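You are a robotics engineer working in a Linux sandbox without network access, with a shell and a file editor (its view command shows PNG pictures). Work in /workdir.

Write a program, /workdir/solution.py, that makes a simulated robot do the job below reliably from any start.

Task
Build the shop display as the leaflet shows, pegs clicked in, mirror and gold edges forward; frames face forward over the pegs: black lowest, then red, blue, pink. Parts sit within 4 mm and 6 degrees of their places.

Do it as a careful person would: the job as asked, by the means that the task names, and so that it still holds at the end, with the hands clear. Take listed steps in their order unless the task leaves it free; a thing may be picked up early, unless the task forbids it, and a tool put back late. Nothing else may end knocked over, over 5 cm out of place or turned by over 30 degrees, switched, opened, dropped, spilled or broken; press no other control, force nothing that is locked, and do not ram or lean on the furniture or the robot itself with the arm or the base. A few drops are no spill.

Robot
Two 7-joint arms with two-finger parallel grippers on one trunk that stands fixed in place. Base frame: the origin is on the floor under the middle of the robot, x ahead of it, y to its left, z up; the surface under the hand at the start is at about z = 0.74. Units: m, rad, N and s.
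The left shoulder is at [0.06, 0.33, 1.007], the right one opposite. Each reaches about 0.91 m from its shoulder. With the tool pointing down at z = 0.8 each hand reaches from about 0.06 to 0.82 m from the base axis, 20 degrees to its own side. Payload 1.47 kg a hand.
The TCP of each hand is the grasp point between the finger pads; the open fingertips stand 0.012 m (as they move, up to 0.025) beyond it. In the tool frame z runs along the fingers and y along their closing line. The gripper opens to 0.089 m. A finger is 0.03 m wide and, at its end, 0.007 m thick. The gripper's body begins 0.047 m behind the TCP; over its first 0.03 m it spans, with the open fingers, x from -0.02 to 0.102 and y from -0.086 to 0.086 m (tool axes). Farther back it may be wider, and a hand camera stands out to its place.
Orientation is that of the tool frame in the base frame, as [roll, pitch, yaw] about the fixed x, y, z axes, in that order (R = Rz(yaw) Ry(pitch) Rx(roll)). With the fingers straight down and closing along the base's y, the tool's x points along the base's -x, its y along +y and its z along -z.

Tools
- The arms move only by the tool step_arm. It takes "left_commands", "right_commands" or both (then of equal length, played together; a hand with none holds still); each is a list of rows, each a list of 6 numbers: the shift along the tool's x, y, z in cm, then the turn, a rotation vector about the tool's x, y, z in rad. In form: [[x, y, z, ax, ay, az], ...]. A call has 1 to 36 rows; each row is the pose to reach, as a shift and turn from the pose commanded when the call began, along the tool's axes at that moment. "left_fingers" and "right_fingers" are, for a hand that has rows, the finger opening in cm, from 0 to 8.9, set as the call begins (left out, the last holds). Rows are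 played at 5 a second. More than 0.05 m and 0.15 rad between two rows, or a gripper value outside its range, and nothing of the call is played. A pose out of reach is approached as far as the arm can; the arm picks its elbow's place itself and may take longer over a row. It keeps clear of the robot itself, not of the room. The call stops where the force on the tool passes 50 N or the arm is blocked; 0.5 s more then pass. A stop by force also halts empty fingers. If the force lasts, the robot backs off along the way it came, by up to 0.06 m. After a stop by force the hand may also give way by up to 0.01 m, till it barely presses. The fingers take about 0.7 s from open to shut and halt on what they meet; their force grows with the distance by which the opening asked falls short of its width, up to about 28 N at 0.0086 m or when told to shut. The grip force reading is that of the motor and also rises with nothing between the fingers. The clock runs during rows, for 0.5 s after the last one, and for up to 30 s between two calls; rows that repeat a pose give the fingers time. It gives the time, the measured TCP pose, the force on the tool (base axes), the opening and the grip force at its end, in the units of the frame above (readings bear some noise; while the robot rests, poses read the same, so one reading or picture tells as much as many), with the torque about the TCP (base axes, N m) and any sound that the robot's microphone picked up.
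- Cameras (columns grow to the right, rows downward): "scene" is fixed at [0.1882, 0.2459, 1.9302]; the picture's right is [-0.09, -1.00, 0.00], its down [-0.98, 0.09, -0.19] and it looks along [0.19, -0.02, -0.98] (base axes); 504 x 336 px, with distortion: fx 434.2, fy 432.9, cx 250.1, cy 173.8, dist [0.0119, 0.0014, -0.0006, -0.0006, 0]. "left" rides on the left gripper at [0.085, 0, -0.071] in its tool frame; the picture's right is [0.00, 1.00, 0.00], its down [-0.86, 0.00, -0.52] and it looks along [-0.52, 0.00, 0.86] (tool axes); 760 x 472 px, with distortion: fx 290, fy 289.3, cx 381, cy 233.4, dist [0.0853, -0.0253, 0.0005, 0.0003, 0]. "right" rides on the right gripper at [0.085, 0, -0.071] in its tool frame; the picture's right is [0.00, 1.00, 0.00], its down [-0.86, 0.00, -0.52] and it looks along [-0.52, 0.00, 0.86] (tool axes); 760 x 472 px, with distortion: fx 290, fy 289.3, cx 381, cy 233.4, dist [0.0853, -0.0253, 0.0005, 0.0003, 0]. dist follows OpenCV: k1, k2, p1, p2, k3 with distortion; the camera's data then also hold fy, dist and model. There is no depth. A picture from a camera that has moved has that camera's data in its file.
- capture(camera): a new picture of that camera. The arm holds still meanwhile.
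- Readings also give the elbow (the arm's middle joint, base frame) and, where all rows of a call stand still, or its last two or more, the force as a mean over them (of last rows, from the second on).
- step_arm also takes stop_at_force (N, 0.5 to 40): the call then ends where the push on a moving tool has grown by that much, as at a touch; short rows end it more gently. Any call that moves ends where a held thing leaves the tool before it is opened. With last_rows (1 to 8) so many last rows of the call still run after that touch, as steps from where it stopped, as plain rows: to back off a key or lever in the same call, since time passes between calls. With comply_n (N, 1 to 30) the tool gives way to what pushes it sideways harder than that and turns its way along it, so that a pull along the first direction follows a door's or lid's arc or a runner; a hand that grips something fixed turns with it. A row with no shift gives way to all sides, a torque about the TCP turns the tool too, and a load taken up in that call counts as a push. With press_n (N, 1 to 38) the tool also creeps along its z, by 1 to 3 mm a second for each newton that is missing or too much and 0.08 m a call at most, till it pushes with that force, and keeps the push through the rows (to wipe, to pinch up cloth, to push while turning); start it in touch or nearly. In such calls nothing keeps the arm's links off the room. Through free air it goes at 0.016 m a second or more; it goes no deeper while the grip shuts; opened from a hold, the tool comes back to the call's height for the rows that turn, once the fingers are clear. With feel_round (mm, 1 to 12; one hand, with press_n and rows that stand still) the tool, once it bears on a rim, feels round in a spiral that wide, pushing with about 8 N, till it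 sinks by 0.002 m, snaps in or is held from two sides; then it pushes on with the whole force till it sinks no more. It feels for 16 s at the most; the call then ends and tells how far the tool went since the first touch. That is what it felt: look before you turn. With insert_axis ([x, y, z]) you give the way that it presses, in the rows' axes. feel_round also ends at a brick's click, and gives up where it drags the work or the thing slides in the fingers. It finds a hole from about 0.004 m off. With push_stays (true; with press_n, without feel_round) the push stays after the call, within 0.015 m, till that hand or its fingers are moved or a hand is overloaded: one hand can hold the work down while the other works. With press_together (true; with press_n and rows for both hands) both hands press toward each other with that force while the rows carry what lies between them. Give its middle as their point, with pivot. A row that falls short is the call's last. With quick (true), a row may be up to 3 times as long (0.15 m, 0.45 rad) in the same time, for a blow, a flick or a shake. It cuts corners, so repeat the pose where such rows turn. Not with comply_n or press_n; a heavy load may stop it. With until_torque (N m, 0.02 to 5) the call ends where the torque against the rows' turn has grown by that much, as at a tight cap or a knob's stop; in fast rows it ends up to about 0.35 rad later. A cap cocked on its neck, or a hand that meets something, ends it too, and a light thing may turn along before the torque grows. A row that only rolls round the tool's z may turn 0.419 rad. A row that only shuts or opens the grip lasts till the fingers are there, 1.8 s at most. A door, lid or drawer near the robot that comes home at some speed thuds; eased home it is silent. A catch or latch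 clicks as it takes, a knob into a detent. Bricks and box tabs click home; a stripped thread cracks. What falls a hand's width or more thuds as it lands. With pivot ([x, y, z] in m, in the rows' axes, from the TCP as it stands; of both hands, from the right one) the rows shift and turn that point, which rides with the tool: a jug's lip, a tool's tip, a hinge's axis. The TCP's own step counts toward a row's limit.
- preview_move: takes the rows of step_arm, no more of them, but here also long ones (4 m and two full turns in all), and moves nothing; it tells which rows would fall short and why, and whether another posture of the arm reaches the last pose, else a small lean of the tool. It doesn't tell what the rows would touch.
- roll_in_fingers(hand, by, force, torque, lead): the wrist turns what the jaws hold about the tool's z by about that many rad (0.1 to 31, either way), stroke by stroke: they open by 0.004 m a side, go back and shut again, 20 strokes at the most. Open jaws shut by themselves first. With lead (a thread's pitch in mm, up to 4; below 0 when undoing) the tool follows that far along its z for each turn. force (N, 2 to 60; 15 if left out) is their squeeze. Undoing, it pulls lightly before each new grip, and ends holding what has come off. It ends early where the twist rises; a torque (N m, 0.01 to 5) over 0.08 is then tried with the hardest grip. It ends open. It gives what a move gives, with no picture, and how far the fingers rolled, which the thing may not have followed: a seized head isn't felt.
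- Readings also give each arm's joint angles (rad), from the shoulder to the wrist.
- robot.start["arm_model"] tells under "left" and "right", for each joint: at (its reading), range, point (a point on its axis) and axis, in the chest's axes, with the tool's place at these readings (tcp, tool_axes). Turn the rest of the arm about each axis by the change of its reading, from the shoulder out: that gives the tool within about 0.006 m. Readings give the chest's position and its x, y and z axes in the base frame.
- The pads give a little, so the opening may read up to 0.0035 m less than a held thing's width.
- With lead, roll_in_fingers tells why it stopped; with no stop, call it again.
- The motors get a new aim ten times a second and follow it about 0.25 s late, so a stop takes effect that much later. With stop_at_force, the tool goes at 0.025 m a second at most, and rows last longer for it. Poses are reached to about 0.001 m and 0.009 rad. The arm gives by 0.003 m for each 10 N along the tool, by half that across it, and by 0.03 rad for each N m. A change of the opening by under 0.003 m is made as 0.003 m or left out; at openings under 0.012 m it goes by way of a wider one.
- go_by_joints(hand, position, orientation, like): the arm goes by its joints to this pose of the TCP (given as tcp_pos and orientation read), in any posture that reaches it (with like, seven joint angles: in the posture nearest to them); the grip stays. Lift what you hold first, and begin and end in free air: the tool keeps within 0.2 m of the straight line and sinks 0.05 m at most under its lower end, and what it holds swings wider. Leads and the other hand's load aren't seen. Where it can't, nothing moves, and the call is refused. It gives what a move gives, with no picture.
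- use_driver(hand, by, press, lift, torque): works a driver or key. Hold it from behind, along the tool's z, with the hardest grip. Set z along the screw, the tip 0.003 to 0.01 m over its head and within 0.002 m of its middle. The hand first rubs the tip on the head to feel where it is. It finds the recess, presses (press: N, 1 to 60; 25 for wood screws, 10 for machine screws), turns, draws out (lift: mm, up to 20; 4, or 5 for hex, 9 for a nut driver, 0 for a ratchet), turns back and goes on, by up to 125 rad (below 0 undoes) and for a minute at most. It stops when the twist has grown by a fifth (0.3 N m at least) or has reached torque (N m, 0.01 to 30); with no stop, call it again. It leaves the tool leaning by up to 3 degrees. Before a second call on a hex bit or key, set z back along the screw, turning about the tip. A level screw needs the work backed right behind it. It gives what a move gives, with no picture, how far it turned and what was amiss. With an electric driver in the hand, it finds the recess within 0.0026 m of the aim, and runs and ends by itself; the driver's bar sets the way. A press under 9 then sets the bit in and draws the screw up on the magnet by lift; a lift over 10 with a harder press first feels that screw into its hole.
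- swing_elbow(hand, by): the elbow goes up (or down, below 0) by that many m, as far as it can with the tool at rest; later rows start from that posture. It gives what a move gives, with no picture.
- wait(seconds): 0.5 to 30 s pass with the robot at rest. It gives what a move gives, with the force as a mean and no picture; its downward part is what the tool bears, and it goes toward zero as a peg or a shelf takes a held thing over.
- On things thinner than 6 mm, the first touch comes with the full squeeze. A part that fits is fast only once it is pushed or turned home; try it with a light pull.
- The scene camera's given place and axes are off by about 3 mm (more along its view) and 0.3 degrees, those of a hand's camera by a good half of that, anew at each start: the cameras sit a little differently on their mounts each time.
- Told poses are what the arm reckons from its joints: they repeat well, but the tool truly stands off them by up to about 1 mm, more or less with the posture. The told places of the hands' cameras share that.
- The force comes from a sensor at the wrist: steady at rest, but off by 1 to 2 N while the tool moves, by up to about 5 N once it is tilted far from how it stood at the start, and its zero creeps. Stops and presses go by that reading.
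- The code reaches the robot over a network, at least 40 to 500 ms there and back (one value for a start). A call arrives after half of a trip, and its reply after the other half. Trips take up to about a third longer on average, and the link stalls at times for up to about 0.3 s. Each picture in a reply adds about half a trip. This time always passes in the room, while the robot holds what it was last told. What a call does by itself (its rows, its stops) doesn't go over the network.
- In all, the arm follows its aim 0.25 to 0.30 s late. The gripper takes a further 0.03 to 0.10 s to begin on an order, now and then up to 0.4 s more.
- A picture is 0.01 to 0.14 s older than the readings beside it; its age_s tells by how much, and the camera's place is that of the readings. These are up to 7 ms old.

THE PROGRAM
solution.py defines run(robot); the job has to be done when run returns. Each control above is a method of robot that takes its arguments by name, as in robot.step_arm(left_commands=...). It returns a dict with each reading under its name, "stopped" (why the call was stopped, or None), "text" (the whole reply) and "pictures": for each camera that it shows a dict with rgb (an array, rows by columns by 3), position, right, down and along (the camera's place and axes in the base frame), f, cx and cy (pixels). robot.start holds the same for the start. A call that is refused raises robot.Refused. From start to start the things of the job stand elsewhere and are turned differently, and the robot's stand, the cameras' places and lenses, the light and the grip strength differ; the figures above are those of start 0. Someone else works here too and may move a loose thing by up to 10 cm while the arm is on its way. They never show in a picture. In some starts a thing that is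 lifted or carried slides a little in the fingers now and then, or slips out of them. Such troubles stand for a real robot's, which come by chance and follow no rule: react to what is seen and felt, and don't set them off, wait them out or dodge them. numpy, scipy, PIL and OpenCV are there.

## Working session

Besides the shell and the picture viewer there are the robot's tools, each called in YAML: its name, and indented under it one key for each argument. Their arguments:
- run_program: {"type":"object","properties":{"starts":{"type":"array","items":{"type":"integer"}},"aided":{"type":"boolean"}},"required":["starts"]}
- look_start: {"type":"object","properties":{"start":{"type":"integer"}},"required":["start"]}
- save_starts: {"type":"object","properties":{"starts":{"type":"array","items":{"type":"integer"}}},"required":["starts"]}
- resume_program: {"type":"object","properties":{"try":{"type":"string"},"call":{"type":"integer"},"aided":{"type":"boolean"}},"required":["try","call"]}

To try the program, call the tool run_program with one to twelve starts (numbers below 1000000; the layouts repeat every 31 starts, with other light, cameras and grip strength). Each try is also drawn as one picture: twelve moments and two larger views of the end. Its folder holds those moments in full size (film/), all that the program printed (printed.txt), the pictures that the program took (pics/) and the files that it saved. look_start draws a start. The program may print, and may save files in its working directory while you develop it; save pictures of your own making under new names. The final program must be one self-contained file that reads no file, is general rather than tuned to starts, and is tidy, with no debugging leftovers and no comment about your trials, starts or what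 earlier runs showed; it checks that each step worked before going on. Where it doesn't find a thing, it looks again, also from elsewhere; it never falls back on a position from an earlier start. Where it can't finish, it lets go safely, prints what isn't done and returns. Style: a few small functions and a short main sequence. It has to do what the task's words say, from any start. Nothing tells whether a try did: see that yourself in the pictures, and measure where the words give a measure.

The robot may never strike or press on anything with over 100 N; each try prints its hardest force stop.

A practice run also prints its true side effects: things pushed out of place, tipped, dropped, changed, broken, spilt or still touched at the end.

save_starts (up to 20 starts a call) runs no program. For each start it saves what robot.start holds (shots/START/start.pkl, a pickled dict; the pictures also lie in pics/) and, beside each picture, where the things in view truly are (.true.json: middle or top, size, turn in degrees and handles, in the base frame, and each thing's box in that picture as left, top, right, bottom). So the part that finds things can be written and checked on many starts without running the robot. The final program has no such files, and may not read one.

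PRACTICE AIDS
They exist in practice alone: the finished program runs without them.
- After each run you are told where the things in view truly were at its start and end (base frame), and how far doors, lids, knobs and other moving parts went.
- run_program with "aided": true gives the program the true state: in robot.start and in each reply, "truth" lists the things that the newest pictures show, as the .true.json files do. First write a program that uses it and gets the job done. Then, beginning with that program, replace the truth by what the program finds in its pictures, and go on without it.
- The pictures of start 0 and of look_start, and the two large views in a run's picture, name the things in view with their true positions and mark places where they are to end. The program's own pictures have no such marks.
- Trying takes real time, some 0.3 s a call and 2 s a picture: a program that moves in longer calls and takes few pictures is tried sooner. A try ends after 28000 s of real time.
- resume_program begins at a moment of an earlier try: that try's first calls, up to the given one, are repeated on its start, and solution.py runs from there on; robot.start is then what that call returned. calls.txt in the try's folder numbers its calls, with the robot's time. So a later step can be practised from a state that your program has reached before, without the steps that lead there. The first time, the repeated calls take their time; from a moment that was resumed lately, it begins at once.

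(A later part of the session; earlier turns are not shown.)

View /workdir/runs/034_start132/film.png

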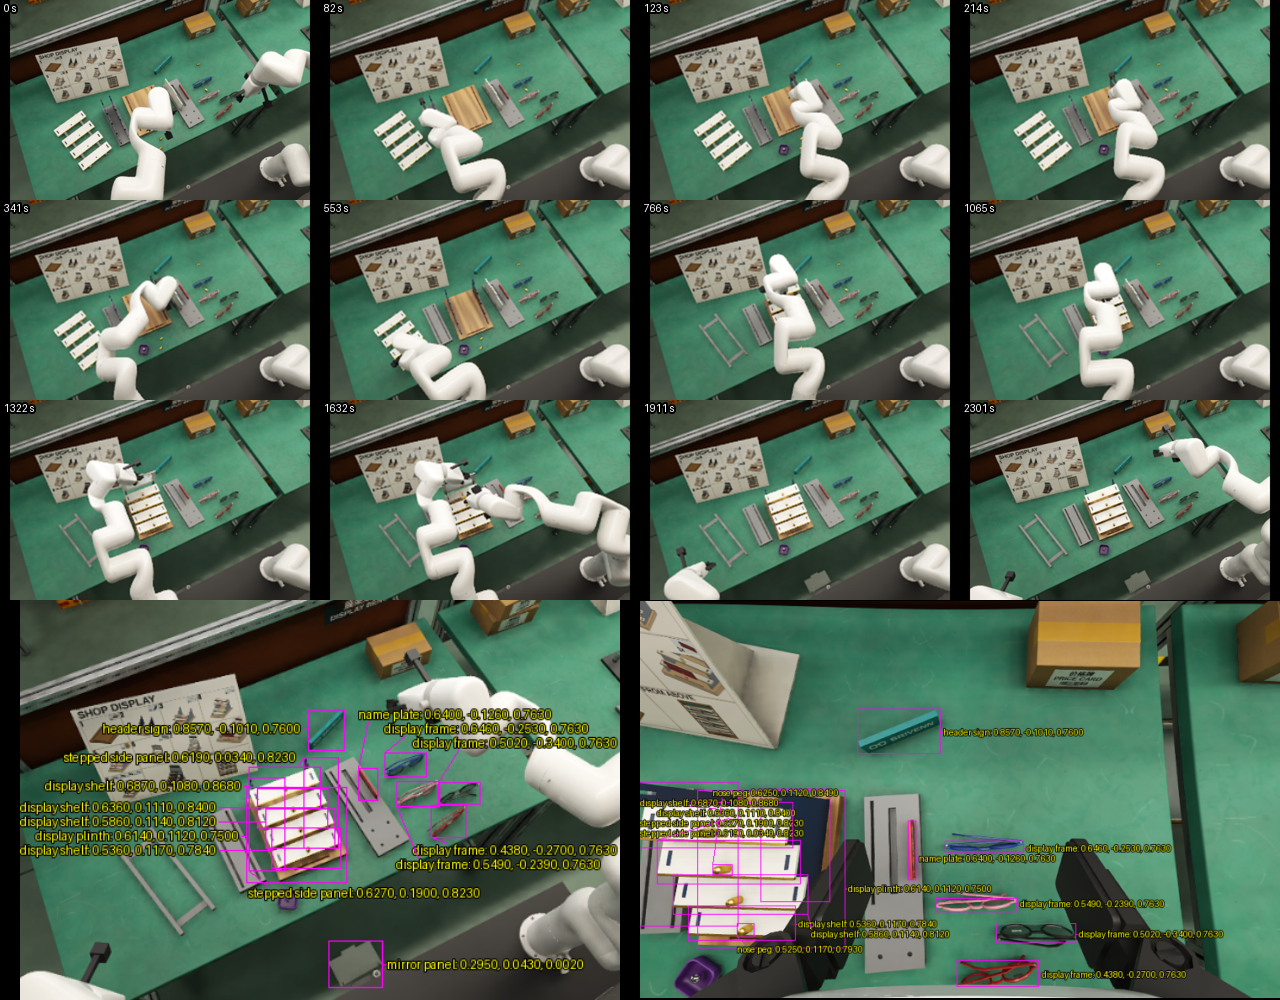

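```bash
cd /workdir && python dev/lg.py 034_132 14 118 | cut -c1-230 | head -230
```

```text
14  park right
14  straighten left
15   go_b l n=0  -> (660 550.4 1099.8) F(0.9 -0.2 -0.9) w88.7
15  move left (660 250 1100) yaw 0 tilt 142.8 0.089 step l n=12  -> (660 249.5 1099.6) F(1.1 -0.2 -1.0) w88.7 
17  park right
17  move left (420 250 1100) yaw 0 tilt 157.1 0.089 step l n=10  -> (419.9 250.5 1100.1) F(0.9 0 -0.6) w88.7 
19  fit share 0.37 of 300 moved (-0.1 -1.6 1.3) (0.1 0 0)
19  fit share 0.37 of 300 moved (0 0 0.0) (0 0 0)
19 survey
19  find share 0.61 of 1071
19  find share 0.64 of 628
19  find share 0.56 of 1370
19  find share 0.59 of 1870
19  find share 0.16 of 119
19  find share 0.45 of 134
19  find share 0.55 of 380
19  find share 0.56 of 1370
19  find share 0.60 of 1869
19  find share 0.11 of 120
19  find share 0.45 of 136
19  find share 0.55 of 380
19  find share 0.56 of 1383
19  find share 0.62 of 1806
19  find share 0.50 of 75
19  find share 0.45 of 133
19  find share 0.55 of 381
19  find share 0.45 of 134
19  find share 0.70 of 189
19  find share 0.15 of 241
19  find share 0.52 of 958
19  find share 0.63 of 1151
19  find share 0.58 of 1570
19  find share 0.54 of 1504
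19  find share 0.56 of 1395
19  find share 0.00 of 0
19  find share 0.55 of 1022
19  find share 0.00 of 0
19  find share 0.51 of 1151
19  find share 0.00 of 0
19  find share 0.63 of 574
19  find share 0.00 of 0
19    plinth (637 110 740) yaw -92.0 tilt 0.0
19    mirror rack (637 -53 740) yaw 3.4 tilt 0.0
19    mirror (637 -53 744) yaw 3.4 tilt 0.0
19    name plate (641 -125 746) yaw 3.4 tilt 0.0
19    panel rack (629 290 740) yaw -88.8 tilt 0.0
19    side panel (629 314 744) yaw -88.8 tilt 0.0
19    side panel (630 266 744) yaw -88.8 tilt 0.0
19    rails (632 488 740) yaw -75.5 tilt 0.0
19    shelf (519 459 752) yaw -75.5 tilt 0.0
19    shelf (594 479 752) yaw -75.5 tilt 0.0
19    shelf (670 498 752) yaw -75.5 tilt 0.0
19    shelf (746 518 752) yaw -75.5 tilt 0.0
19    leaflet (866 343 740) yaw -99.8 tilt 0.0
19    dish (438 220 740) yaw 148.9 tilt 0.0
19    carton (990 -422 740) yaw 87.0 tilt 0.0
19    header (858 -100 740) yaw 113.3 tilt 0.0
19    black frame (503 -340 740) yaw 90.6 tilt 0.0
19    red frame (437 -271 740) yaw -75.6 tilt 0.0
19    blue frame (645 -252 740) yaw -87.5 tilt 0.0
19    pink frame (548 -237 740) yaw -86.4 tilt 0.0
19    peg (458 100 746) yaw -156.1 tilt 90.0
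19    peg (405 145 746) yaw 16.8 tilt 90.0
19    peg (615 -253 746) yaw -89.2 tilt 90.0
19    peg (771 -307 746) yaw 168.3 tilt 90.0
19 prepare
19  choose_site =  cpu 35.8
19  make_room
19 bring seat side panel (78 9 8)
19  best_plan side panel@(629 314 819) = plan 0.7 left grasp at(0 20 78) z(0.00 0.37 -0.93) x(0.00 0.93 0.37) w5
19  take_hold side panel@(629 314 819) left grasp at(0 20 78) z(0.00 0.37 -0.93) x(0.00 0.93 0.37) w5
19   park right
19   move left (644 315 878) yaw 1.2 tilt 158.0 0.017 step l n=12 fingers=1.7 -> (643.9 314.9 878.0) F(0.6 -0.2 -0.8) w16.3 
21   track side panel@(629 314 819) 0.72 of 86 moved (1.4 -1.0 0.0) (0 0 0.3) =  (630 313 744) yaw -88.5 tilt 0.0
21   track side panel@(630 266 819) 0.52 of 87 moved (3.1 -1.9 0.3) (0 0 0.2) =  (633 265 744) yaw -88.6 tilt 0.0
22   step l n=11 saf=6 -> (645.7 314.1 827.5) F(0.9 -0.5 -1.0) w16.3
23   track side panel@(630 313 819) 0.68 of 44 moved (-0.2 -0.2 0) (0 0 0.1) =  (630 313 744) yaw -88.4 tilt 0.0
23   close_on left side panel@(630 313 819) step l n=2 fingers=0 -> (645.9 314.3 827.7) F(0.6 0.5 -0.7) w5.1 step l n=6  -> (645.7 313.7 868.1) F(0.7 -0.1 -1.8) w5.1
25  insert left seat side panel (78 9 8) 
25   park right
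25   move left (659 31 870) yaw -2.0 tilt 158.0 step l n=19  -> (659.5 30.7 868.8) F(0.6 -0.1 -1.5) w4.8 
26   track_held left
27    fit share 0.55 of 31 moved (0 -1.0 0.0) (0.6 0 0.1)
27    fit share 0.66 of 31 moved (1.8 -1.2 3.2) (0.6 -0.2 0.3)
27    look_at 0.284
27     move right (592 -109 973) yaw -40.4 tilt 128.4 step r n=19  -> (592.1 -108.3 973.4) F(0.5 -0.1 0.9) w88.7 
29    0.67 of 184 moved (-1.4 -0.2 1.2) (0.9 -0.7 -0.3)
29    park right
29     move right (300 -620 1120) yaw -30.5 tilt 180.0 step r n=19  -> (299.9 -619.9 1119.7) F(0 0.2 0.1) w88.7  =  (643 33 786) yaw -92.4 tilt 1.3
30    track plinth@(637 110 750) 0.004 0.60 of 119 moved (2.2 0.5 0.2) (0 0 0.2) =  (639 110 740) yaw -91.8 tilt 0.0
30    fit share 0.60 of 119 moved (0 0 0.1) (0 0 0) = (646 32 748) yaw -91.8 tilt 0.0
30   misfit 11.94 (0.9 -3.7 38.0) (0.6 1.1 -0.7)
31   step l n=6 saf=5 -> (662.8 32.0 848.3) F(0.6 -0.1 -1.9) w4.8
31   track_held left 0
32    fit share 0.57 of 32 moved (0 -0.5 0) (0 0 0.4)
32    fit share 0.64 of 31 moved (2.2 -0.7 1.2) (0.1 -0.2 0.6) =  (648 32 767) yaw -91.0 tilt 0.2
32    track plinth@(639 110 750) 0.004 0.64 of 64 moved (0.8 1.3 0) (0 0 0.0) =  (640 112 740) yaw -91.7 tilt 0.0
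32    fit share 0.64 of 64 moved (0 0 0) (0 0 0.0) = (647 33 748) yaw -91.7 tilt 0.0
32   misfit 6.07 (2.0 0.8 19.3) (0.2 0.1 0.7)
32   work_in left side panel (662 34 829) yaw -1.6 tilt 158.8 0.0018
33    step l n=20 saf=3.5 -> (662.5 33.4 843.4) F(0.4 -0.6 -1.3) M(06 0.03 05) w4.8 STOP11 touch
34    step l n=17 saf=3.5 -> (660.7 34.4 844.3) F(1.1 -0.5 0.1) M(0.00 -0.10 02) w4.8 STOP7 touch
35    step l n=18 saf=3.5 -> (662.1 34.6 844.8) F(0.5 -0.8 -0.9) M(08 0.04 07) w4.8 STOP4 touch
36    step l n=18 saf=3.5 -> (661.1 33.3 842.6) F(0.8 -0.6 -0.5) M(09 0.04 01) w4.8 STOP5 touch
36    feel_round left 12
37     step l n=5 press_n=12 feel_round=3 -> (660 32.9 831.6) F(-0.4 -0.3 0.3) M(04 02 02) w4.8 STOP5 it sank and bears again, or is held from two sides = 1
37   track_held left 0
38    fit share 0.63 of 32 moved (0 -0.1 0.0) (-0.3 0 0.1)
38    fit share 0.73 of 30 moved (1.3 -0.2 0.5) (-0.4 0.3 0.1) =  (646 31 751) yaw -91.5 tilt 0.8
38    track plinth@(640 112 750) 0.004 0.60 of 69 moved (0.1 1.1 0) (0 0 0.0) =  (640 113 740) yaw -91.7 tilt 0.0
38    fit share 0.59 of 69 moved (0 0 0) (0 0 0.0) = (647 35 748) yaw -91.7 tilt 0.0
38   misfit 1.23 (2.3 -0.8 3.1) (0.3 -0.7 0.2)
38   track_held left 1
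39    fit share 0.70 of 30 moved (0 -0.1 0.0) (-0.2 0 -0.1)
39    fit share 0.71 of 30 moved (0 -0.1 0.3) (-0.2 0.2 -0.1)
39    look_at 0.284
39     move right (619 -78 1011) yaw -77.0 tilt 155.1 step r n=20  -> (618.4 -77.0 1012.3) F(0 -0.1 0.6) w88.7 
41    0.66 of 153 moved (-3.2 0.4 0.6) (0.2 -0.3 -0.1)
41    park right
41     move right (300 -620 1120) yaw -112.6 tilt 180.0 step r n=20  -> (300 -619.4 1119.3) F(0 0.1 0.1) w88.7  =  (644 32 752) yaw -91.6 tilt 0.7
42    track plinth@(640 113 750) 0.004 0.47 of 127 moved (-0.1 -0.1 0.0) (0 0 0) =  (640 113 740) yaw -91.7 tilt 0.0
42    fit share 0.48 of 127 moved (0 0 0.0) (0 0 0.0) = (647 34 748) yaw -91.7 tilt 0.0
42   misfit 1.76 (2.0 -3.9 3.6) (0.5 -0.5 0.1)
43   step l n=7  -> (660.5 32.9 869.6) F(0.7 0.2 -1.7) w4.8 
43   park right
43   move left (664 35 866) yaw -1.6 tilt 158.8 step l n=5  -> (664.6 34.7 865.7) F(0.9 -0.1 -1.5) w4.8
44   track_held left
45    fit share 0.56 of 31 moved (0 -0.2 0) (-0.1 0 0.2)
45    fit share 0.71 of 30 moved (3.1 -0.4 -0.6) (-0.3 0.4 0.1) =  (650 34 785) yaw -91.3 tilt 0.4
45    track plinth@(640 113 750) 0.004 0.61 of 73 moved (-0.2 -0.5 0) (0 0 0.1) =  (640 112 740) yaw -91.6 tilt 0.0
45    fit share 0.61 of 73 moved (0 0 0) (0 0 0) = (647 34 748) yaw -91.6 tilt 0.0
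45   misfit 11.71 (-0.1 3.8 37.3) (-0.4 -0.2 0.4)
46   step l n=6 saf=5 -> (660.7 34.5 846.1) F(0.7 -0.1 -1.3) w4.8
46   track_held left 0
47    fit share 0.69 of 29 moved (0 -0.1 0.0) (-0.2 0 -0.1)
47    fit share 0.69 of 29 moved (0 -0.1 0.2) (-0.2 0.2 -0.1) =  (646 33 766) yaw -91.9 tilt 0.6
47    track plinth@(640 112 750) 0.004 0.64 of 63 moved (0.3 0.3 0) (0 0 0) =  (640 112 740) yaw -91.6 tilt 0.0
47    fit share 0.64 of 63 moved (0 0 0) (0 0 0.0) = (647 34 748) yaw -91.6 tilt 0.0
47   misfit 5.53 (0.5 -0.4 17.7) (-0.4 -0.4 -0.2)
47   work_in left side panel (661 35 829) yaw -1.8 tilt 158.4 0.003
48    step l n=18 saf=3.5 -> (661.0 35.2 843.7) F(0.1 0.3 -0.2) M(01 0.02 0.00) w4.8 STOP8 touch
49    step l n=18 saf=3.5 -> (658.3 35.0 843.7) F(0.3 -0.1 -0.4) M(0.01 0.01 0.01) w4.8 STOP8 touch
50    step l n=20 saf=3.5 -> (661.8 34.4 843.9) F(0.2 -0.2 -0.3) M(01 05 01) w4.8 STOP6 touch
51    step l n=17 saf=3.5 -> (661.1 34.9 843.7) F(-1.2 0.5 1.2) M(0.02 03 0.03) w4.8 STOP6 touch
51    feel_round left 12
52     step l n=5 press_n=12 feel_round=3 -> (659.5 35.3 843.1) F(0.3 1.0 5.6) w4.8
52     bear left 2 2
53      step l n=1  -> (657.5 34.7 843.0) F(1.1 -0.2 2.7) w4.8
54      step l n=1  -> (657.5 34.6 843.0) F(0.9 -0.1 2.8) w4.8 = 0
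54   track_held left 1
55    fit share 0.72 of 29 moved (-0.1 -0.2 0.1) (0.2 0 0.1)
55    fit share 0.72 of 29 moved (0.1 -0.2 1.0) (0.2 0.2 0.1)
55    look_at 0.284
55     move right (671 -72 999) yaw -75.9 tilt 154.4 step r n=21  -> (669.4 -69.8 996.9) F(0.3 0.2 0.6) w88.7 
57    0.63 of 171 moved (-3.5 0.6 1.3) (0.3 -0.3 -0.4)
57    park right
57     move right (300 -620 1120) yaw -107.8 tilt 180.0 step r n=21  -> (301.9 -621.6 1120.8) F(-0.1 0.2 0.1) w88.7  =  (641 35 764) yaw -92.9 tilt 0.5
58    track plinth@(640 112 750) 0.004 0.48 of 129 moved (-0.1 -0.2 0.0) (0 0 -0.1) =  (640 112 740) yaw -91.7 tilt 0.0
58    fit share 0.48 of 129 moved (0 0 0.0) (0 0 0.0) = (647 34 748) yaw -91.7 tilt 0.0
58   misfit 5.34 (-0.4 -6.8 15.7) (0.5 0.2 -1.2)
59   step l n=4  -> (656.4 34.8 863.7) F(0.6 0.1 -1.6) w4.8
59   park right
59   move left (664 34 865) yaw -1.4 tilt 158.7 step l n=5  -> (664.7 35.3 864.6) F(0.7 0.1 -1.2) w4.8
60   track_held left
61    fit share 0.56 of 31 moved (0.2 -0.3 0) (0 0 0.5)
61    fit share 0.63 of 29 moved (2.8 -0.5 -0.2) (-0.1 0.3 0.4) =  (650 34 785) yaw -91.4 tilt 0.2
61    track plinth@(640 112 750) 0.004 0.63 of 69 moved (-0.1 -0.1 0) (0 0 0.0) =  (640 112 740) yaw -91.7 tilt 0.0
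61    fit share 0.63 of 69 moved (0 0 0) (0 0 0.0) = (647 34 748) yaw -91.7 tilt 0.0
61   misfit 11.67 (-0.7 3.2 37.2) (-0.1 -0.1 0.3)
62   step l n=6 saf=5 -> (661.4 34.1 844.7) F(0.5 -0.1 -1.3) w4.8
62   track_held left 0
63    fit share 0.73 of 29 moved (0.4 -0.1 -0.2) (-0.2 0.1 0)
63    fit share 0.75 of 29 moved (0.6 -0.1 -0.3) (-0.2 0 0) =  (647 33 765) yaw -91.4 tilt 0.3
63    track plinth@(640 112 750) 0.004 0.65 of 63 moved (0.1 0.1 0) (0 0 0.0) =  (640 112 740) yaw -91.7 tilt 0.0
63    fit share 0.65 of 63 moved (0 0 0) (0 0 0.0) = (647 34 748) yaw -91.7 tilt 0.0
63   misfit 5.37 (0.8 0.2 17.2) (-0.2 -0.3 0.3)
63   work_in left side panel (661 35 828) yaw -1.9 tilt 158.4 0.0013
64    step l n=18 saf=3.5 -> (661.4 34.6 842.9) F(1.1 0.1 0.2) M(01 05 0.01) w5.1 STOP8 touch
65    step l n=17 saf=3.5 -> (659.3 35.7 842.9) F(0.6 -0.1 0.3) M(0.00 0.17 0.01) w4.8 STOP7 touch
66    step l n=18 saf=3.5 -> (662.7 33.9 842.9) F(0.7 0.1 0.7) M(0.00 0.07 0.00) w4.8 STOP8 touch
67    step l n=18 saf=3.5 -> (661.8 35.3 843.8) F(1.5 0.2 0.6) M(0.02 -0.15 0.03) w4.8 STOP7 touch
67    feel_round left 12
68     step l n=5 press_n=12 feel_round=3 -> (660.4 30.8 830.9) F(-0.2 0.1 0.2) M(0.04 0.06 0.00) w4.8 STOP5 it sank and bears again, or is held from two sides = 0
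68   track_held left 1
69    fit share 0.72 of 29 moved (-0.1 0 0.1) (0.1 0 0)
69    fit share 0.72 of 29 moved (0.2 0 0.5) (0.1 -0.2 0)
69    look_at 0.284
69     move right (664 -104 1010) yaw -146.2 tilt 148.7 step r n=20  -> (662.1 -101.6 1010.7) F(0.3 0.5 0.8) w88.7 
71    0.69 of 147 moved (-2.8 0.5 0.2) (0.5 -1.1 -0.1)
71    park right
71     move right (300 -620 1120) yaw -166.2 tilt 180.0 step r n=20  -> (302.1 -621.7 1119.6) F(-0.1 0.3 0.2) w88.7  =  (644 31 752) yaw -91.8 tilt 0.9
72    track plinth@(640 112 750) 0.004 0.49 of 128 moved (-1.6 -0.1 0.3) (0 0 -0.4) =  (639 112 740) yaw -92.1 tilt 0.0
72    fit share 0.49 of 131 moved (-0.1 -0.1 0.2) (0 0 0) = (645 34 748) yaw -92.1 tilt 0.0
72   misfit 1.47 (3.3 -1.2 3.1) (0.6 0.6 0.3)
73   step l n=6  -> (660.8 31.0 865.1) F(0.6 0 -1.4) w4.8
73   park right
73   move left (662 34 866) yaw -1.9 tilt 159.4 step l n=1  -> (662.2 34.5 865.8) F(0.6 0.1 -1.2) w4.8
74   track_held left
75    fit share 0.55 of 29 moved (0.1 -0.2 0) (0.1 0 0.3)
75    fit share 0.64 of 27 moved (2.7 -0.4 0.4) (0 0.3 0.3) =  (648 34 787) yaw -92.1 tilt 0.3
75    track plinth@(639 112 750) 0.004 0.62 of 71 moved (1.4 0.4 0) (0 0 0.3) =  (640 113 740) yaw -91.8 tilt 0.0
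75    fit share 0.62 of 71 moved (0 0 0) (0 0 0.0) = (647 34 748) yaw -91.8 tilt 0.0
75   misfit 12.21 (0.4 1.2 39.0) (-0.2 -0.2 -0.3)
76   step l n=6 saf=5 -> (661.5 35.0 843.3) F(0.6 0.2 -1.0) w4.8
76   track_held left 0
77    fit share 0.74 of 30 moved (0.5 -0.2 -0.3) (-0.1 0.1 0)
77    fit share 0.73 of 29 moved (0.4 -0.2 -0.4) (-0.1 0.2 0) =  (648 34 764) yaw -91.6 tilt 0.0
77    track plinth@(640 113 750) 0.004 0.65 of 63 moved (0.4 -0.3 0) (0 0 0.0) =  (640 112 740) yaw -91.7 tilt 0.0
77    fit share 0.65 of 63 moved (0 0 0) (0 0 0) = (647 34 748) yaw -91.7 tilt 0.0
77   misfit 5.06 (-0.1 0.6 16.2) (0 0 0.2)
77   work_in left side panel (661 35 827) yaw -1.9 tilt 159.1 0.0022
78    step l n=17 saf=3.5 -> (660.4 34.7 843.0) F(0.5 0.1 0.4) M(0.00 08 0.02) w4.8 STOP7 touch
79    step l n=17 saf=3.5 -> (660 35.1 843.1) F(1.0 0.2 1.0) M(06 -0.16 02) w4.8 STOP6 touch
80    step l n=18 saf=3.5 -> (659.7 35.6 843.6) F(1.0 0.3 0.4) M(0.01 07 0.02) w4.8 STOP4 touch
81    step l n=17 saf=3.5 -> (659.5 35.1 843.2) F(1.0 -0.2 -0.4) M(01 02 01) w4.8 STOP4 touch
81    feel_round left 12
82     step l n=5 press_n=12 feel_round=3 -> (661.6 31.9 835.2) F(0.7 0.8 0.3) M(03 -0.10 0.03) w4.8 STOP5 it sank and bears again, or is held from two sides = 0
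82   track_held left 1
83    fit share 0.69 of 31 moved (0.3 0.1 -0.2) (-0.4 0.1 -0.2)
83    fit share 0.72 of 31 moved (0 0.2 -0.3) (-0.3 0.7 -0.1)
83    look_at 0.284
83     move right (659 -91 983) yaw -75.2 tilt 149.0 step r n=20  -> (655.4 -87.5 983.9) F(0.2 0.2 0.7) w88.7 
85    0.62 of 162 moved (-3.2 0.5 0.7) (0.1 1.1 -0.2)
85    park right
85     move right (300 -620 1120) yaw -97.3 tilt 180.0 step r n=20  -> (303.9 -622.8 1118.7) F(-0.1 0.2 0.2) w88.7  =  (641 32 757) yaw -91.6 tilt 2.8
86    track plinth@(640 112 750) 0.004 0.45 of 118 moved (-1.4 -1.0 0.2) (0 0 -0.1) =  (639 111 740) yaw -91.8 tilt 0.0
86    fit share 0.44 of 124 moved (0 -0.2 0.1) (0 0 0.0) = (645 33 748) yaw -91.8 tilt 0.0
86   misfit 3.81 (1.3 -1.1 8.8) (-2.8 0.2 0.2)
87   step l n=6  -> (662.1 31.2 865.3) F(0.6 0.4 -1.3) w4.8
87   park right
```

```bash
cd /workdir && cat src/b_vision.py
```

```text
# ---------------------------------------------------------------- seeing

ANY = (-9, -9, 369, 369)
PAINTS = {  # Ranges of hue (degrees), saturation and brightness: from, wholly from, wholly to, to.
    'table': [((120, 135, 165, 178), (0.15, 0.27, 0.6, 0.7), (0.15, 0.25, 2, 2))],
    'teal': [((161, 170, 190, 198), (0.2, 0.33, 2, 2), (0.06, 0.14, 2, 2)),
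             ((152, 160, 190, 198), (0.56, 0.68, 2, 2), (0.06, 0.14, 2, 2))],
    'navy': [((180, 200, 242, 255), (0.1, 0.2, 2, 2), (0.02, 0.08, 0.68, 0.8))],
    'blue': [((175, 212, 245, 258), (0.28, 0.45, 2, 2), (0.12, 0.22, 2, 2))],
    'red': [((-16, -8, 12, 26), (0.25, 0.52, 2, 2), (0.15, 0.28, 2, 2))],
    'pink': [((-40, -25, 8, 25), (0.06, 0.17, 0.42, 0.55), (0.36, 0.52, 2, 2))],
    'gold': [((36, 42, 65, 95), (0.28, 0.45, 2, 2), (0.14, 0.26, 2, 2)),
             ((28, 34, 65, 95), (0.58, 0.7, 2, 2), (0.14, 0.26, 2, 2)),
             ((28, 36, 105, 122), (0.5, 0.62, 2, 2), (0.05, 0.1, 0.33, 0.45))],
    'wood': [((18, 25, 41, 48), (0.2, 0.3, 0.8, 2), (0.12, 0.3, 2, 2))],
    'card': [((18, 25, 56, 66), (0.25, 0.36, 2, 2), (0.12, 0.24, 2, 2))],
    'purple': [((250, 265, 300, 315), (0.25, 0.4, 2, 2), (0.06, 0.14, 2, 2))],
    'white': [(ANY, (-1, -1, 0.17, 0.27), (0.5, 0.72, 2, 2))],
    'grey': [(ANY, (-1, -1, 0.16, 0.28), (-1, -1, 0.7, 0.85))],
    'black': [(ANY, (-1, -1, 0.36, 0.52), (-1, -1, 0.17, 0.42))],
    'shade': [(ANY, (-1, -1, 2, 2), (-1, -1, 0.35, 0.7))],
    'glass': [(ANY, (-1, -1, 2, 2), (-1, -1, 0.5, 0.7))]}


class View:
    """A picture freed of its distortion and colour cast, with the pose of its camera and the robot's boxes at that time."""

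    def __init__(self, picture, camera, robot_boxes, gains):
        self.camera, self.robot_boxes, self.gains, self.known = camera, robot_boxes, gains, {}
        self.focal, self.middle = np.array([picture['f'], picture['fy']]), np.array([picture['cx'], picture['cy']]) - 0.5
        self.lens = np.r_[np.c_[np.diag(self.focal), self.middle], [Z]]
        balanced = cv2.transform(np.ascontiguousarray(picture['rgb'], np.uint8), np.diag(gains / gains[1]))
        whole = cv2.cvtColor(balanced, cv2.COLOR_RGB2RGBA)
        flat = cv2.undistort(whole, self.lens, np.array(picture['dist'], float))
        self.rgb, self.valid = cv2.GaussianBlur(flat[..., :3], (0, 0), 0.5), (flat[..., 3] == 255).astype(np.uint8)
        self.hsv = cv2.cvtColor(self.rgb, cv2.COLOR_RGB2HSV_FULL)

    def project(self, points):
        local = (points - self.camera[:3, 3]) @ self.camera[:3, :3]
        return local[..., :2] / np.maximum(local[..., 2:], 0.005) * self.focal + self.middle, local[..., 2]

    def rays(self, pixels):
        return np.c_[(pixels - self.middle) / self.focal, np.ones(len(pixels))] @ self.camera[:3, :3].T

    def likeness(self, paint):
        """How much each pixel looks like this paint, from 0 to 255."""
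        if paint not in self.known:
            level, ramp, layers = np.arange(256) / 256, (0, 255, 255, 0), []
            for hue, saturation, brightness in PAINTS[paint]:
                table = np.dstack([np.interp((level * 360 - hue[0]) % 360 + hue[0] + 1e-6, hue, ramp),
                                   np.interp(level, saturation, ramp), np.interp(level * self.gains[1], brightness, ramp)])
                h, s, v = cv2.split(cv2.LUT(self.hsv, table.astype(np.uint8)))
                layers.append(np.minimum(np.minimum(h, s), v))
            self.known[paint] = np.max(layers, 0) * self.valid
        return self.known[paint]

    def cover(self, boxes, shown=True):
        """The pixels of these boxes, or of those that are to be shown as far as higher ones leave them in sight."""
        mask, points = np.zeros_like(self.valid), corners(boxes)
        (pixels, depths), shown = self.project(points), np.broadcast_to(shown, len(boxes))
        for k in np.argsort(points[..., 2].max(1)):
            if depths[k].max() > 0.005:
                cv2.fillConvexPoly(mask, cv2.convexHull(np.rint(pixels[k]).astype(np.int32)), int(shown[k]))
        return grown(mask, 2)

    def shadows(self, others):
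        """The pixels that may be dark without showing a thin black thing: wide dark patches and the walls of other things."""
        rows, columns = np.mgrid[2:self.valid.shape[0]:4, 2:self.valid.shape[1]:4]
        boxes = others[(others['paint'] != 'white') & (others['half'].max(1) > 0.04)]
        far, _, normals = cast(self.camera[:3, 3], self.rays(np.c_[columns.ravel(), rows.ravel()]), joined([TOP, boxes]))
        walls = cv2.resize(np.uint8(255 * (np.isfinite(far) & (normals[:, 2] < 0.5))).reshape(rows.shape), self.valid.shape[::-1])
        return np.maximum(grown(walls, 2), grown(255 - grown(255 - self.likeness('black'), 9), 9))

    def evidence(self, paints, others):
        """Likeness to each paint, without the pixels that the robot and other things account for."""
        told = np.maximum(self.cover(self.robot_boxes) * 255, self.shadows(others) if 'black' in paints else 0)
        for paint in set(others['paint']):
            shown = others['paint'] == paint
            told = np.maximum(told, (self.cover(others, shown) if paint == 'wood' else self.cover(others[shown])) * self.likeness(paint))
        return np.array([cv2.subtract(self.likeness(paint), grown(told, 1)) for paint in paints])


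def grown(image, pixels):
    return cv2.dilate(image, np.ones((2 * pixels + 1,) * 2, np.uint8))


def sample(image, pixels):
    return cv2.remap(image, pixels.astype('f4'), None, cv2.INTER_LINEAR) if len(pixels) else np.zeros(pixels.shape[:2])


@dataclass
class Play:
    """How far a thing may be off: within a plane (shift, turn) and out of it (lift, tilt)."""
    shift: float
    turn: float
    lift: float = 1 * MM
    tilt: float = 0.004
    normal: np.ndarray = field(default_factory=Z.copy)

    def spread(self):
        along, zero = np.outer(self.normal, self.normal), np.zeros((3, 3))
        across = np.eye(3) - along
        return np.block([[self.shift * across + self.lift * along, zero], [zero, self.turn * along + self.tilt * across]])


def nudged(poses, pivot, steps):
    centre = place(poses, pivot)
    return pose(centre + steps[..., :3], steps[..., 3:]) @ pose(-centre) @ poses


class Search:
    """Finds poses that put a shape's paints inside its edges, and not outside them."""

    def __init__(self, shape, views, others):
        edges = shape.edges[shape.edges['paint'] != 'glass'][:200]
        paints, self.paint = np.unique(edges['paint'], return_inverse=True)
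        self.shape, self.views, self.main = shape, views, np.bincount(self.paint).argmax()
        self.points = np.stack([edges['at'] + edges['in'], edges['at'] + edges['out'] * max(2.5 * MM, shape.size / 40)], 1)
        self.sharp = [view.evidence(paints, others) for view in views]
        self.soft = [np.array([cv2.blur(layer, (5, 5)) for layer in layers]) for layers in self.sharp]

    def score(self, poses, images, count):
        points = self.points[:count].reshape(-1, 3)
        points, total = np.c_[points, np.ones(len(points))].T.astype('f4'), 0
        weights = np.tile(np.float32([1, -0.7]), points.shape[1] // 2)
        for view, layers in zip(self.views, images):
            rows = (view.lens @ inverse(view.camera)[:3] @ poses).astype('f4').swapaxes(0, 1)
            u, v, depth = rows @ points
            depth = np.maximum(depth, 0.005)
            v = np.clip(v / depth, 0, layers.shape[1] - 1) + np.repeat(self.paint[:count], 2).astype('f4') * layers.shape[1]
            total = total + cv2.remap(np.concatenate(layers), u / depth, v, cv2.INTER_NEAREST) @ weights
        return total

    def on_paint(self, view, layers, heights):
        """Points at these heights that a view shows in the shape's main paint."""
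        pixels, eye = np.argwhere(layers[self.main] > 100)[:, ::-1], view.camera[:3, 3]
        rays = view.rays(RANDOM.choice(pixels if len(pixels) else [(0, 0)], len(heights)))
        return eye + rays * ((heights - eye[2]) / np.minimum(rays[:, 2], -0.01))[:, None]

    def own_points(self, poses):
        return place(poses, RANDOM.choice(self.points[self.paint == self.main, :1], len(poses)))[:, 0]

    def guesses(self, resting, inside):
        """Poses like the resting ones, turned any way, with a point of the shape on a pixel of its paint."""
        count, found = 24000 // len(self.views), [resting[:1]]
        for view, layers in zip(self.views, self.sharp):
            poses = pose(turn=np.outer(RANDOM.uniform(0, 2 * math.pi, count), Z)) @ RANDOM.choice(resting, count)
            own = self.own_points(poses)
            poses[:, :3, 3] += self.on_paint(view, layers, own[:, 2]) - own
            found.append(poses[inside(place(poses, self.shape.centre))])
        return np.concatenate(found)

    def tumbles(self, inside):
        """Poses turned anyhow and at any height, with a point of the shape where several views show its paint."""
        heights = TABLE + 0.25 * RANDOM.random(80000 // len(self.views)) ** 2
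        points = np.concatenate([self.on_paint(view, layers, heights) for view, layers in zip(self.views, self.sharp)])
        votes = sum(sample(layers[self.main], view.project(points.reshape(-1, 100, 3))[0]).ravel() / 255
                    for view, layers in zip(self.views, self.soft))
        points = points[np.argsort(RANDOM.random(len(points)) * 0.6 - votes)[:8000]]
        points = np.r_[points[:1], points[inside(points)]]
        poses = pose(turn=Rotation.from_quat(RANDOM.normal(size=(30000, 4))).as_rotvec())
        poses[:, :3, 3] = RANDOM.choice(points, len(poses)) - self.own_points(poses)
        lowest = place(poses, self.points[:40, 0])[..., 2].min(1)
        return np.r_[poses[:1], poses[(lowest > TABLE - 5 * MM) & inside(place(poses, self.shape.centre))]]

    def distinct(self, poses, scores, count):
        """The best poses, leaving out those that are nearly the same as a better one."""
        marks, left, picked = place(poses, self.points[:12, 0]), np.argsort(-scores), []
        while len(left) and len(picked) < count:
            picked.append(left[0])
            left = left[length(marks[left] - marks[left[0]]).max(1) > max(5 * MM, self.shape.size / 25)]
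        return poses[picked]

    def climb(self, poses, play, keep):
        """The best poses reached from these by ever smaller random steps, best first."""
        poses = poses[np.argsort(-self.score(poses, self.soft, 24))[:2500]]
        poses = self.distinct(poses, self.score(poses, self.soft, 80), keep)
        for stage in range(10):
            steps = RANDOM.normal(size=(len(poses), 24 + 4 * stage, 6)) @ play.spread() * 0.72 ** stage
            steps *= RANDOM.random(steps.shape[:2])[..., None] * (np.arange(steps.shape[1]) > 0)[:, None]
            tries = nudged(poses[:, None], self.shape.centre, steps)
            scores = self.score(tries.reshape(-1, 4, 4), self.soft if stage < 6 else self.sharp, 80 + 13 * stage)
            scores = scores.reshape(len(poses), -1)
            poses = self.distinct(tries[np.arange(len(poses)), scores.argmax(1)], scores.max(1), max(3, len(poses) * 0.72))
        return poses


class Outline:
    """The edges of a shape that show in a view, and what lies on their two sides."""

    def __init__(self, view, shape, where, others):
        edges = shape.edges[:800]
        pixels, depth = view.project(place(where, edges['at']))
        along, out = (view.project(place(where, edges['at'] + 1e-4 * edges[way]))[0] - pixels for way in ('along', 'out'))
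        normals = unit(along[:, ::-1] * (1, -1))
        normals *= np.where((normals * out).sum(1) < 0, -1, 1)[:, None]
        keep = (depth > 0.03) & (length(along) * depth > 0.006)
        keep &= sample(view.valid, pixels[:, None] + normals[:, None] * [[-4], [4]]).min(1) > 0
        others = joined([others, view.robot_boxes])
        spots = view.project(corners(others))[0]
        near = (spots.max(1) > pixels.min(0) - 2).all(1) & (spots.min(1) < pixels.max(0) + 2).all(1)
        boxes, eye = joined([moved(shape.boxes, where), others[near]]), view.camera[:3, 3]
        keep[keep] = cast(eye, view.rays(pixels[keep]), boxes)[0] > depth[keep] - 0.8 * MM
        pixels, normals, depth = pixels[keep], normals[keep], depth[keep]
        paint, own, upness, hidden = [], [], [], False
        for side in (-1.2, 1.2):
            far, which, normal = cast(eye, view.rays(pixels + side * normals), boxes)
            paint.append(np.where(np.isinf(far), 'table', boxes['paint'][which]))
            own.append(np.isfinite(far) & (which < len(shape.boxes)))
            upness.append(np.where(np.isinf(far), 1, normal[:, 2]))
            hidden = hidden | (~own[-1] & (far < depth - 2 * MM))
        same, step = paint[0] == paint[1], upness[0] - upness[1]
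        shows = own[0] & ~hidden & (~same | (np.abs(step) > 0.6))
        self.view, self.at, self.normals = view, edges['at'][keep][shows], normals[shows]
        self.inner, self.outer = paint[0][shows], np.where(own[1], paint[1], '')[shows]
        self.crease = (same * np.sign(step))[shows, None]

    def measure(self, where, reach):
        """For each edge point: the pixel where the edge is seen, and how clearly."""
        view, offsets = self.view, np.arange(-2 * reach - 3, 2 * reach + 4) / 2
        pixels = view.project(place(where, self.at))[0]
        lines = pixels[:, None] + self.normals[:, None] * offsets[:, None]
        colours = sample(view.rgb, lines).astype(float)
        slope = length(colours[:, 4:-2] - colours[:, 2:-4])
        darkens = np.sign(colours[:, :-6].sum(2) - colours[:, 6:].sum(2))
        fits = np.zeros_like(slope)
        for paint in set(self.inner) | set(self.outer) - {''}:
            like = sample(view.likeness(paint), lines) / 255
            before, after = like[:, :-6], like[:, 6:]
            inner = np.where(self.crease, (darkens == self.crease) * np.minimum(before, after) * 0.6, before - after)
            fits = np.maximum(fits, (self.inner == paint)[:, None] * inner)
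            fits = np.maximum(fits, (self.outer == paint)[:, None] * (self.crease == 0) * (after - before))
        offsets = offsets[3:-3]
        best = (np.sqrt(slope) * fits * np.exp(-(offsets / reach) ** 2)).argmax(1)
        centre, each = offsets[best], np.arange(len(best))
        for _ in range(3):
            weights = slope ** 2 * np.exp(-(offsets - centre[:, None]) ** 2 / 1.5) + 1e-9
            centre = weights @ offsets / weights.sum(1)
        clear = np.minimum(1, 2.5 * fits[each, best]) * np.clip(slope[each, best] / 6 - 0.5, 0, 1)
        return pixels + self.normals * centre[:, None], clear

    def errors(self, where, seen, pivot):
        """How far the seen edges are from the shape's, and how that changes with a small step of the shape."""
        view, points = self.view, place(where, self.at)
        pixels, depth = view.project(points)
        by_shift = np.c_[self.normals * view.focal, -(self.normals * (pixels - view.middle)).sum(1)] / depth[:, None]
        by_shift = by_shift @ view.camera[:3, :3].T
        return ((seen - pixels) * self.normals).sum(1), np.c_[by_shift, np.cross(points - place(where, pivot), by_shift)]


@dataclass
class Fit:
    pose: np.ndarray
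    matched: float = 0.0
    expected: int = 0

    @property
    def share(self):
        return self.matched / (self.expected + 4)

    @property
    def worth(self):
        return self.share * self.matched


def fit(shape, views, others, start, play, guess=None, pivot=None):
    """Lays the shape's edges on those in the views, keeping within the play about the guess.

    Blur moves all edges in or out a little. That swell is found along with the pose, lest it be taken for distance.
    """
    where, guess, swell = start, start if guess is None else guess, 0
    pivot, stiffness = shape.centre if pivot is None else pivot, block_diag(inverse(play.spread() @ play.spread()), 1 / 0.4 ** 2)
    for stage, reach in enumerate((7, 4, 3, 3)):
        if stage % 2 == 0:
            outlines = [o for o in (Outline(view, shape, where, others) for view in views) if len(o.at) > 3]
        if not outlines:
            return Fit(start)
        seen, clear = zip(*(o.measure(where, reach) for o in outlines))
        clear = np.concatenate(clear)
        for scale in np.geomspace(reach * 0.7, reach * 0.3, 4):
            errors, slopes = map(np.concatenate, zip(*(o.errors(where, s, pivot) for o, s in zip(outlines, seen))))
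            errors, slopes = errors - swell, np.c_[slopes, np.ones(len(slopes))]
            weights = clear / (1 + (errors / scale) ** 2) ** 2
            weights *= 1.5 * min(1, 60 / (weights.sum() + 1e-9))
            off = np.r_[place(where, pivot) - place(guess, pivot), turn_of(where @ inverse(guess)), swell]
            step = np.linalg.solve(slopes.T * weights @ slopes + stiffness, slopes.T @ (weights * errors) - stiffness @ off)
            where, swell = nudged(where, pivot, step[:6]), np.clip(swell + step[6], -1, 1)
    return Fit(where, (clear * np.exp(-(errors / 1.5) ** 2)).sum(), len(clear))


def colour_gains(pictures):
    """The factors on red, green and blue that take out a camera's brightness and its warm or cold cast, going by the green top."""
    red, green, blue = np.concatenate([picture['rgb'][::4, ::4].reshape(-1, 3) for picture in pictures]).T.astype(float)
    top = (green > 1.35 * red) & (green > blue) & (green > 50)
    coldness = np.median(blue[top] / green[top]) / 0.8
    return (160 / np.percentile(green[top], 75)) ** 0.8 * coldness ** np.array([0.5, 0, -0.9])


def calibrated(mount, views, opening):
    """The camera's true pose on its hand, from where the open fingers show in views taken in the tool frame."""
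    shape, play = Shape(fingers(opening)), Play(1.8 * MM, 0.002, 1.8 * MM, 0.002)
    found = Fit(np.eye(4))
    for _ in range(2):
        found = fit(shape, views, gripper(opening)[4:10], found.pose, play, np.eye(4), mount[:3, 3])
    return inverse(found.pose) @ mount if found.share > 0.5 else mount


def best_fit(shape, views, others, starts, play):
    return max((fit(shape, views, others, start, play) for start in starts), key=lambda found: found.worth)


def turned_round(shape, where):
    """The pose that is most easily taken for this one."""
    return where @ turn_about(shape.centre, math.pi * (X if shape is PEG else Z))


def refit(shape, views, others, starts, play, roam):
    """The fit at the first of these poses, unless one within the roaming play of any of them is clearly better."""
    near = fit(shape, views, others, starts[0], play)
    steps = RANDOM.normal(size=(300, len(starts), 6)) @ roam.spread()
    poses = Search(shape, views, others).climb(nudged(np.array(starts), shape.centre, steps).reshape(-1, 4, 4), roam, 12)
    far = best_fit(shape, views, others, poses[:2], play)
    return far if far.worth > 1.15 * near.worth + 20 * shape.size else near


def find(shape, views, others, resting, play, inside):
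    """Looks for a shape wherever its centre is inside, in poses like the resting ones or, with none given, in any."""
    search = Search(shape, views, others)
    poses = search.tumbles(inside) if resting is None else search.guesses(resting, inside)
    poses = search.climb(poses, replace(play, shift=shape.size / 4, turn=0.6), 48)
    return best_fit(shape, views, others, [*poses[:3], turned_round(shape, poses[0])], play)


def bench_outline(views):
    """The corners of the green top, from where the views show it."""
    xs, ys = np.meshgrid(np.arange(0.1, 1.2, 0.005), np.arange(-0.7, 1.1, 0.005))
    cells = np.dstack([xs, ys, np.full_like(xs, TABLE)])
    green = np.any([sample(view.likeness('table') * (view.hsv[..., 1] > 80), view.project(cells)[0]) > 128 for view in views], 0)
    pieces = cv2.connectedComponents(cv2.erode(green.astype(np.uint8), np.ones((3, 3), np.uint8)))[1]
    largest = np.bincount(pieces[pieces > 0]).argmax()
    return cv2.convexHull(cells[pieces == largest][:, :2].astype('f4'))[:, 0]


def within(outline, points):
    """How far the points lie inside a convex outline."""
    inward = unit((np.roll(outline, -1, 0) - outline)[:, ::-1] * (-1, 1))
    return (points[..., :2] @ inward.T - (outline * inward).sum(1)).min(-1)
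```

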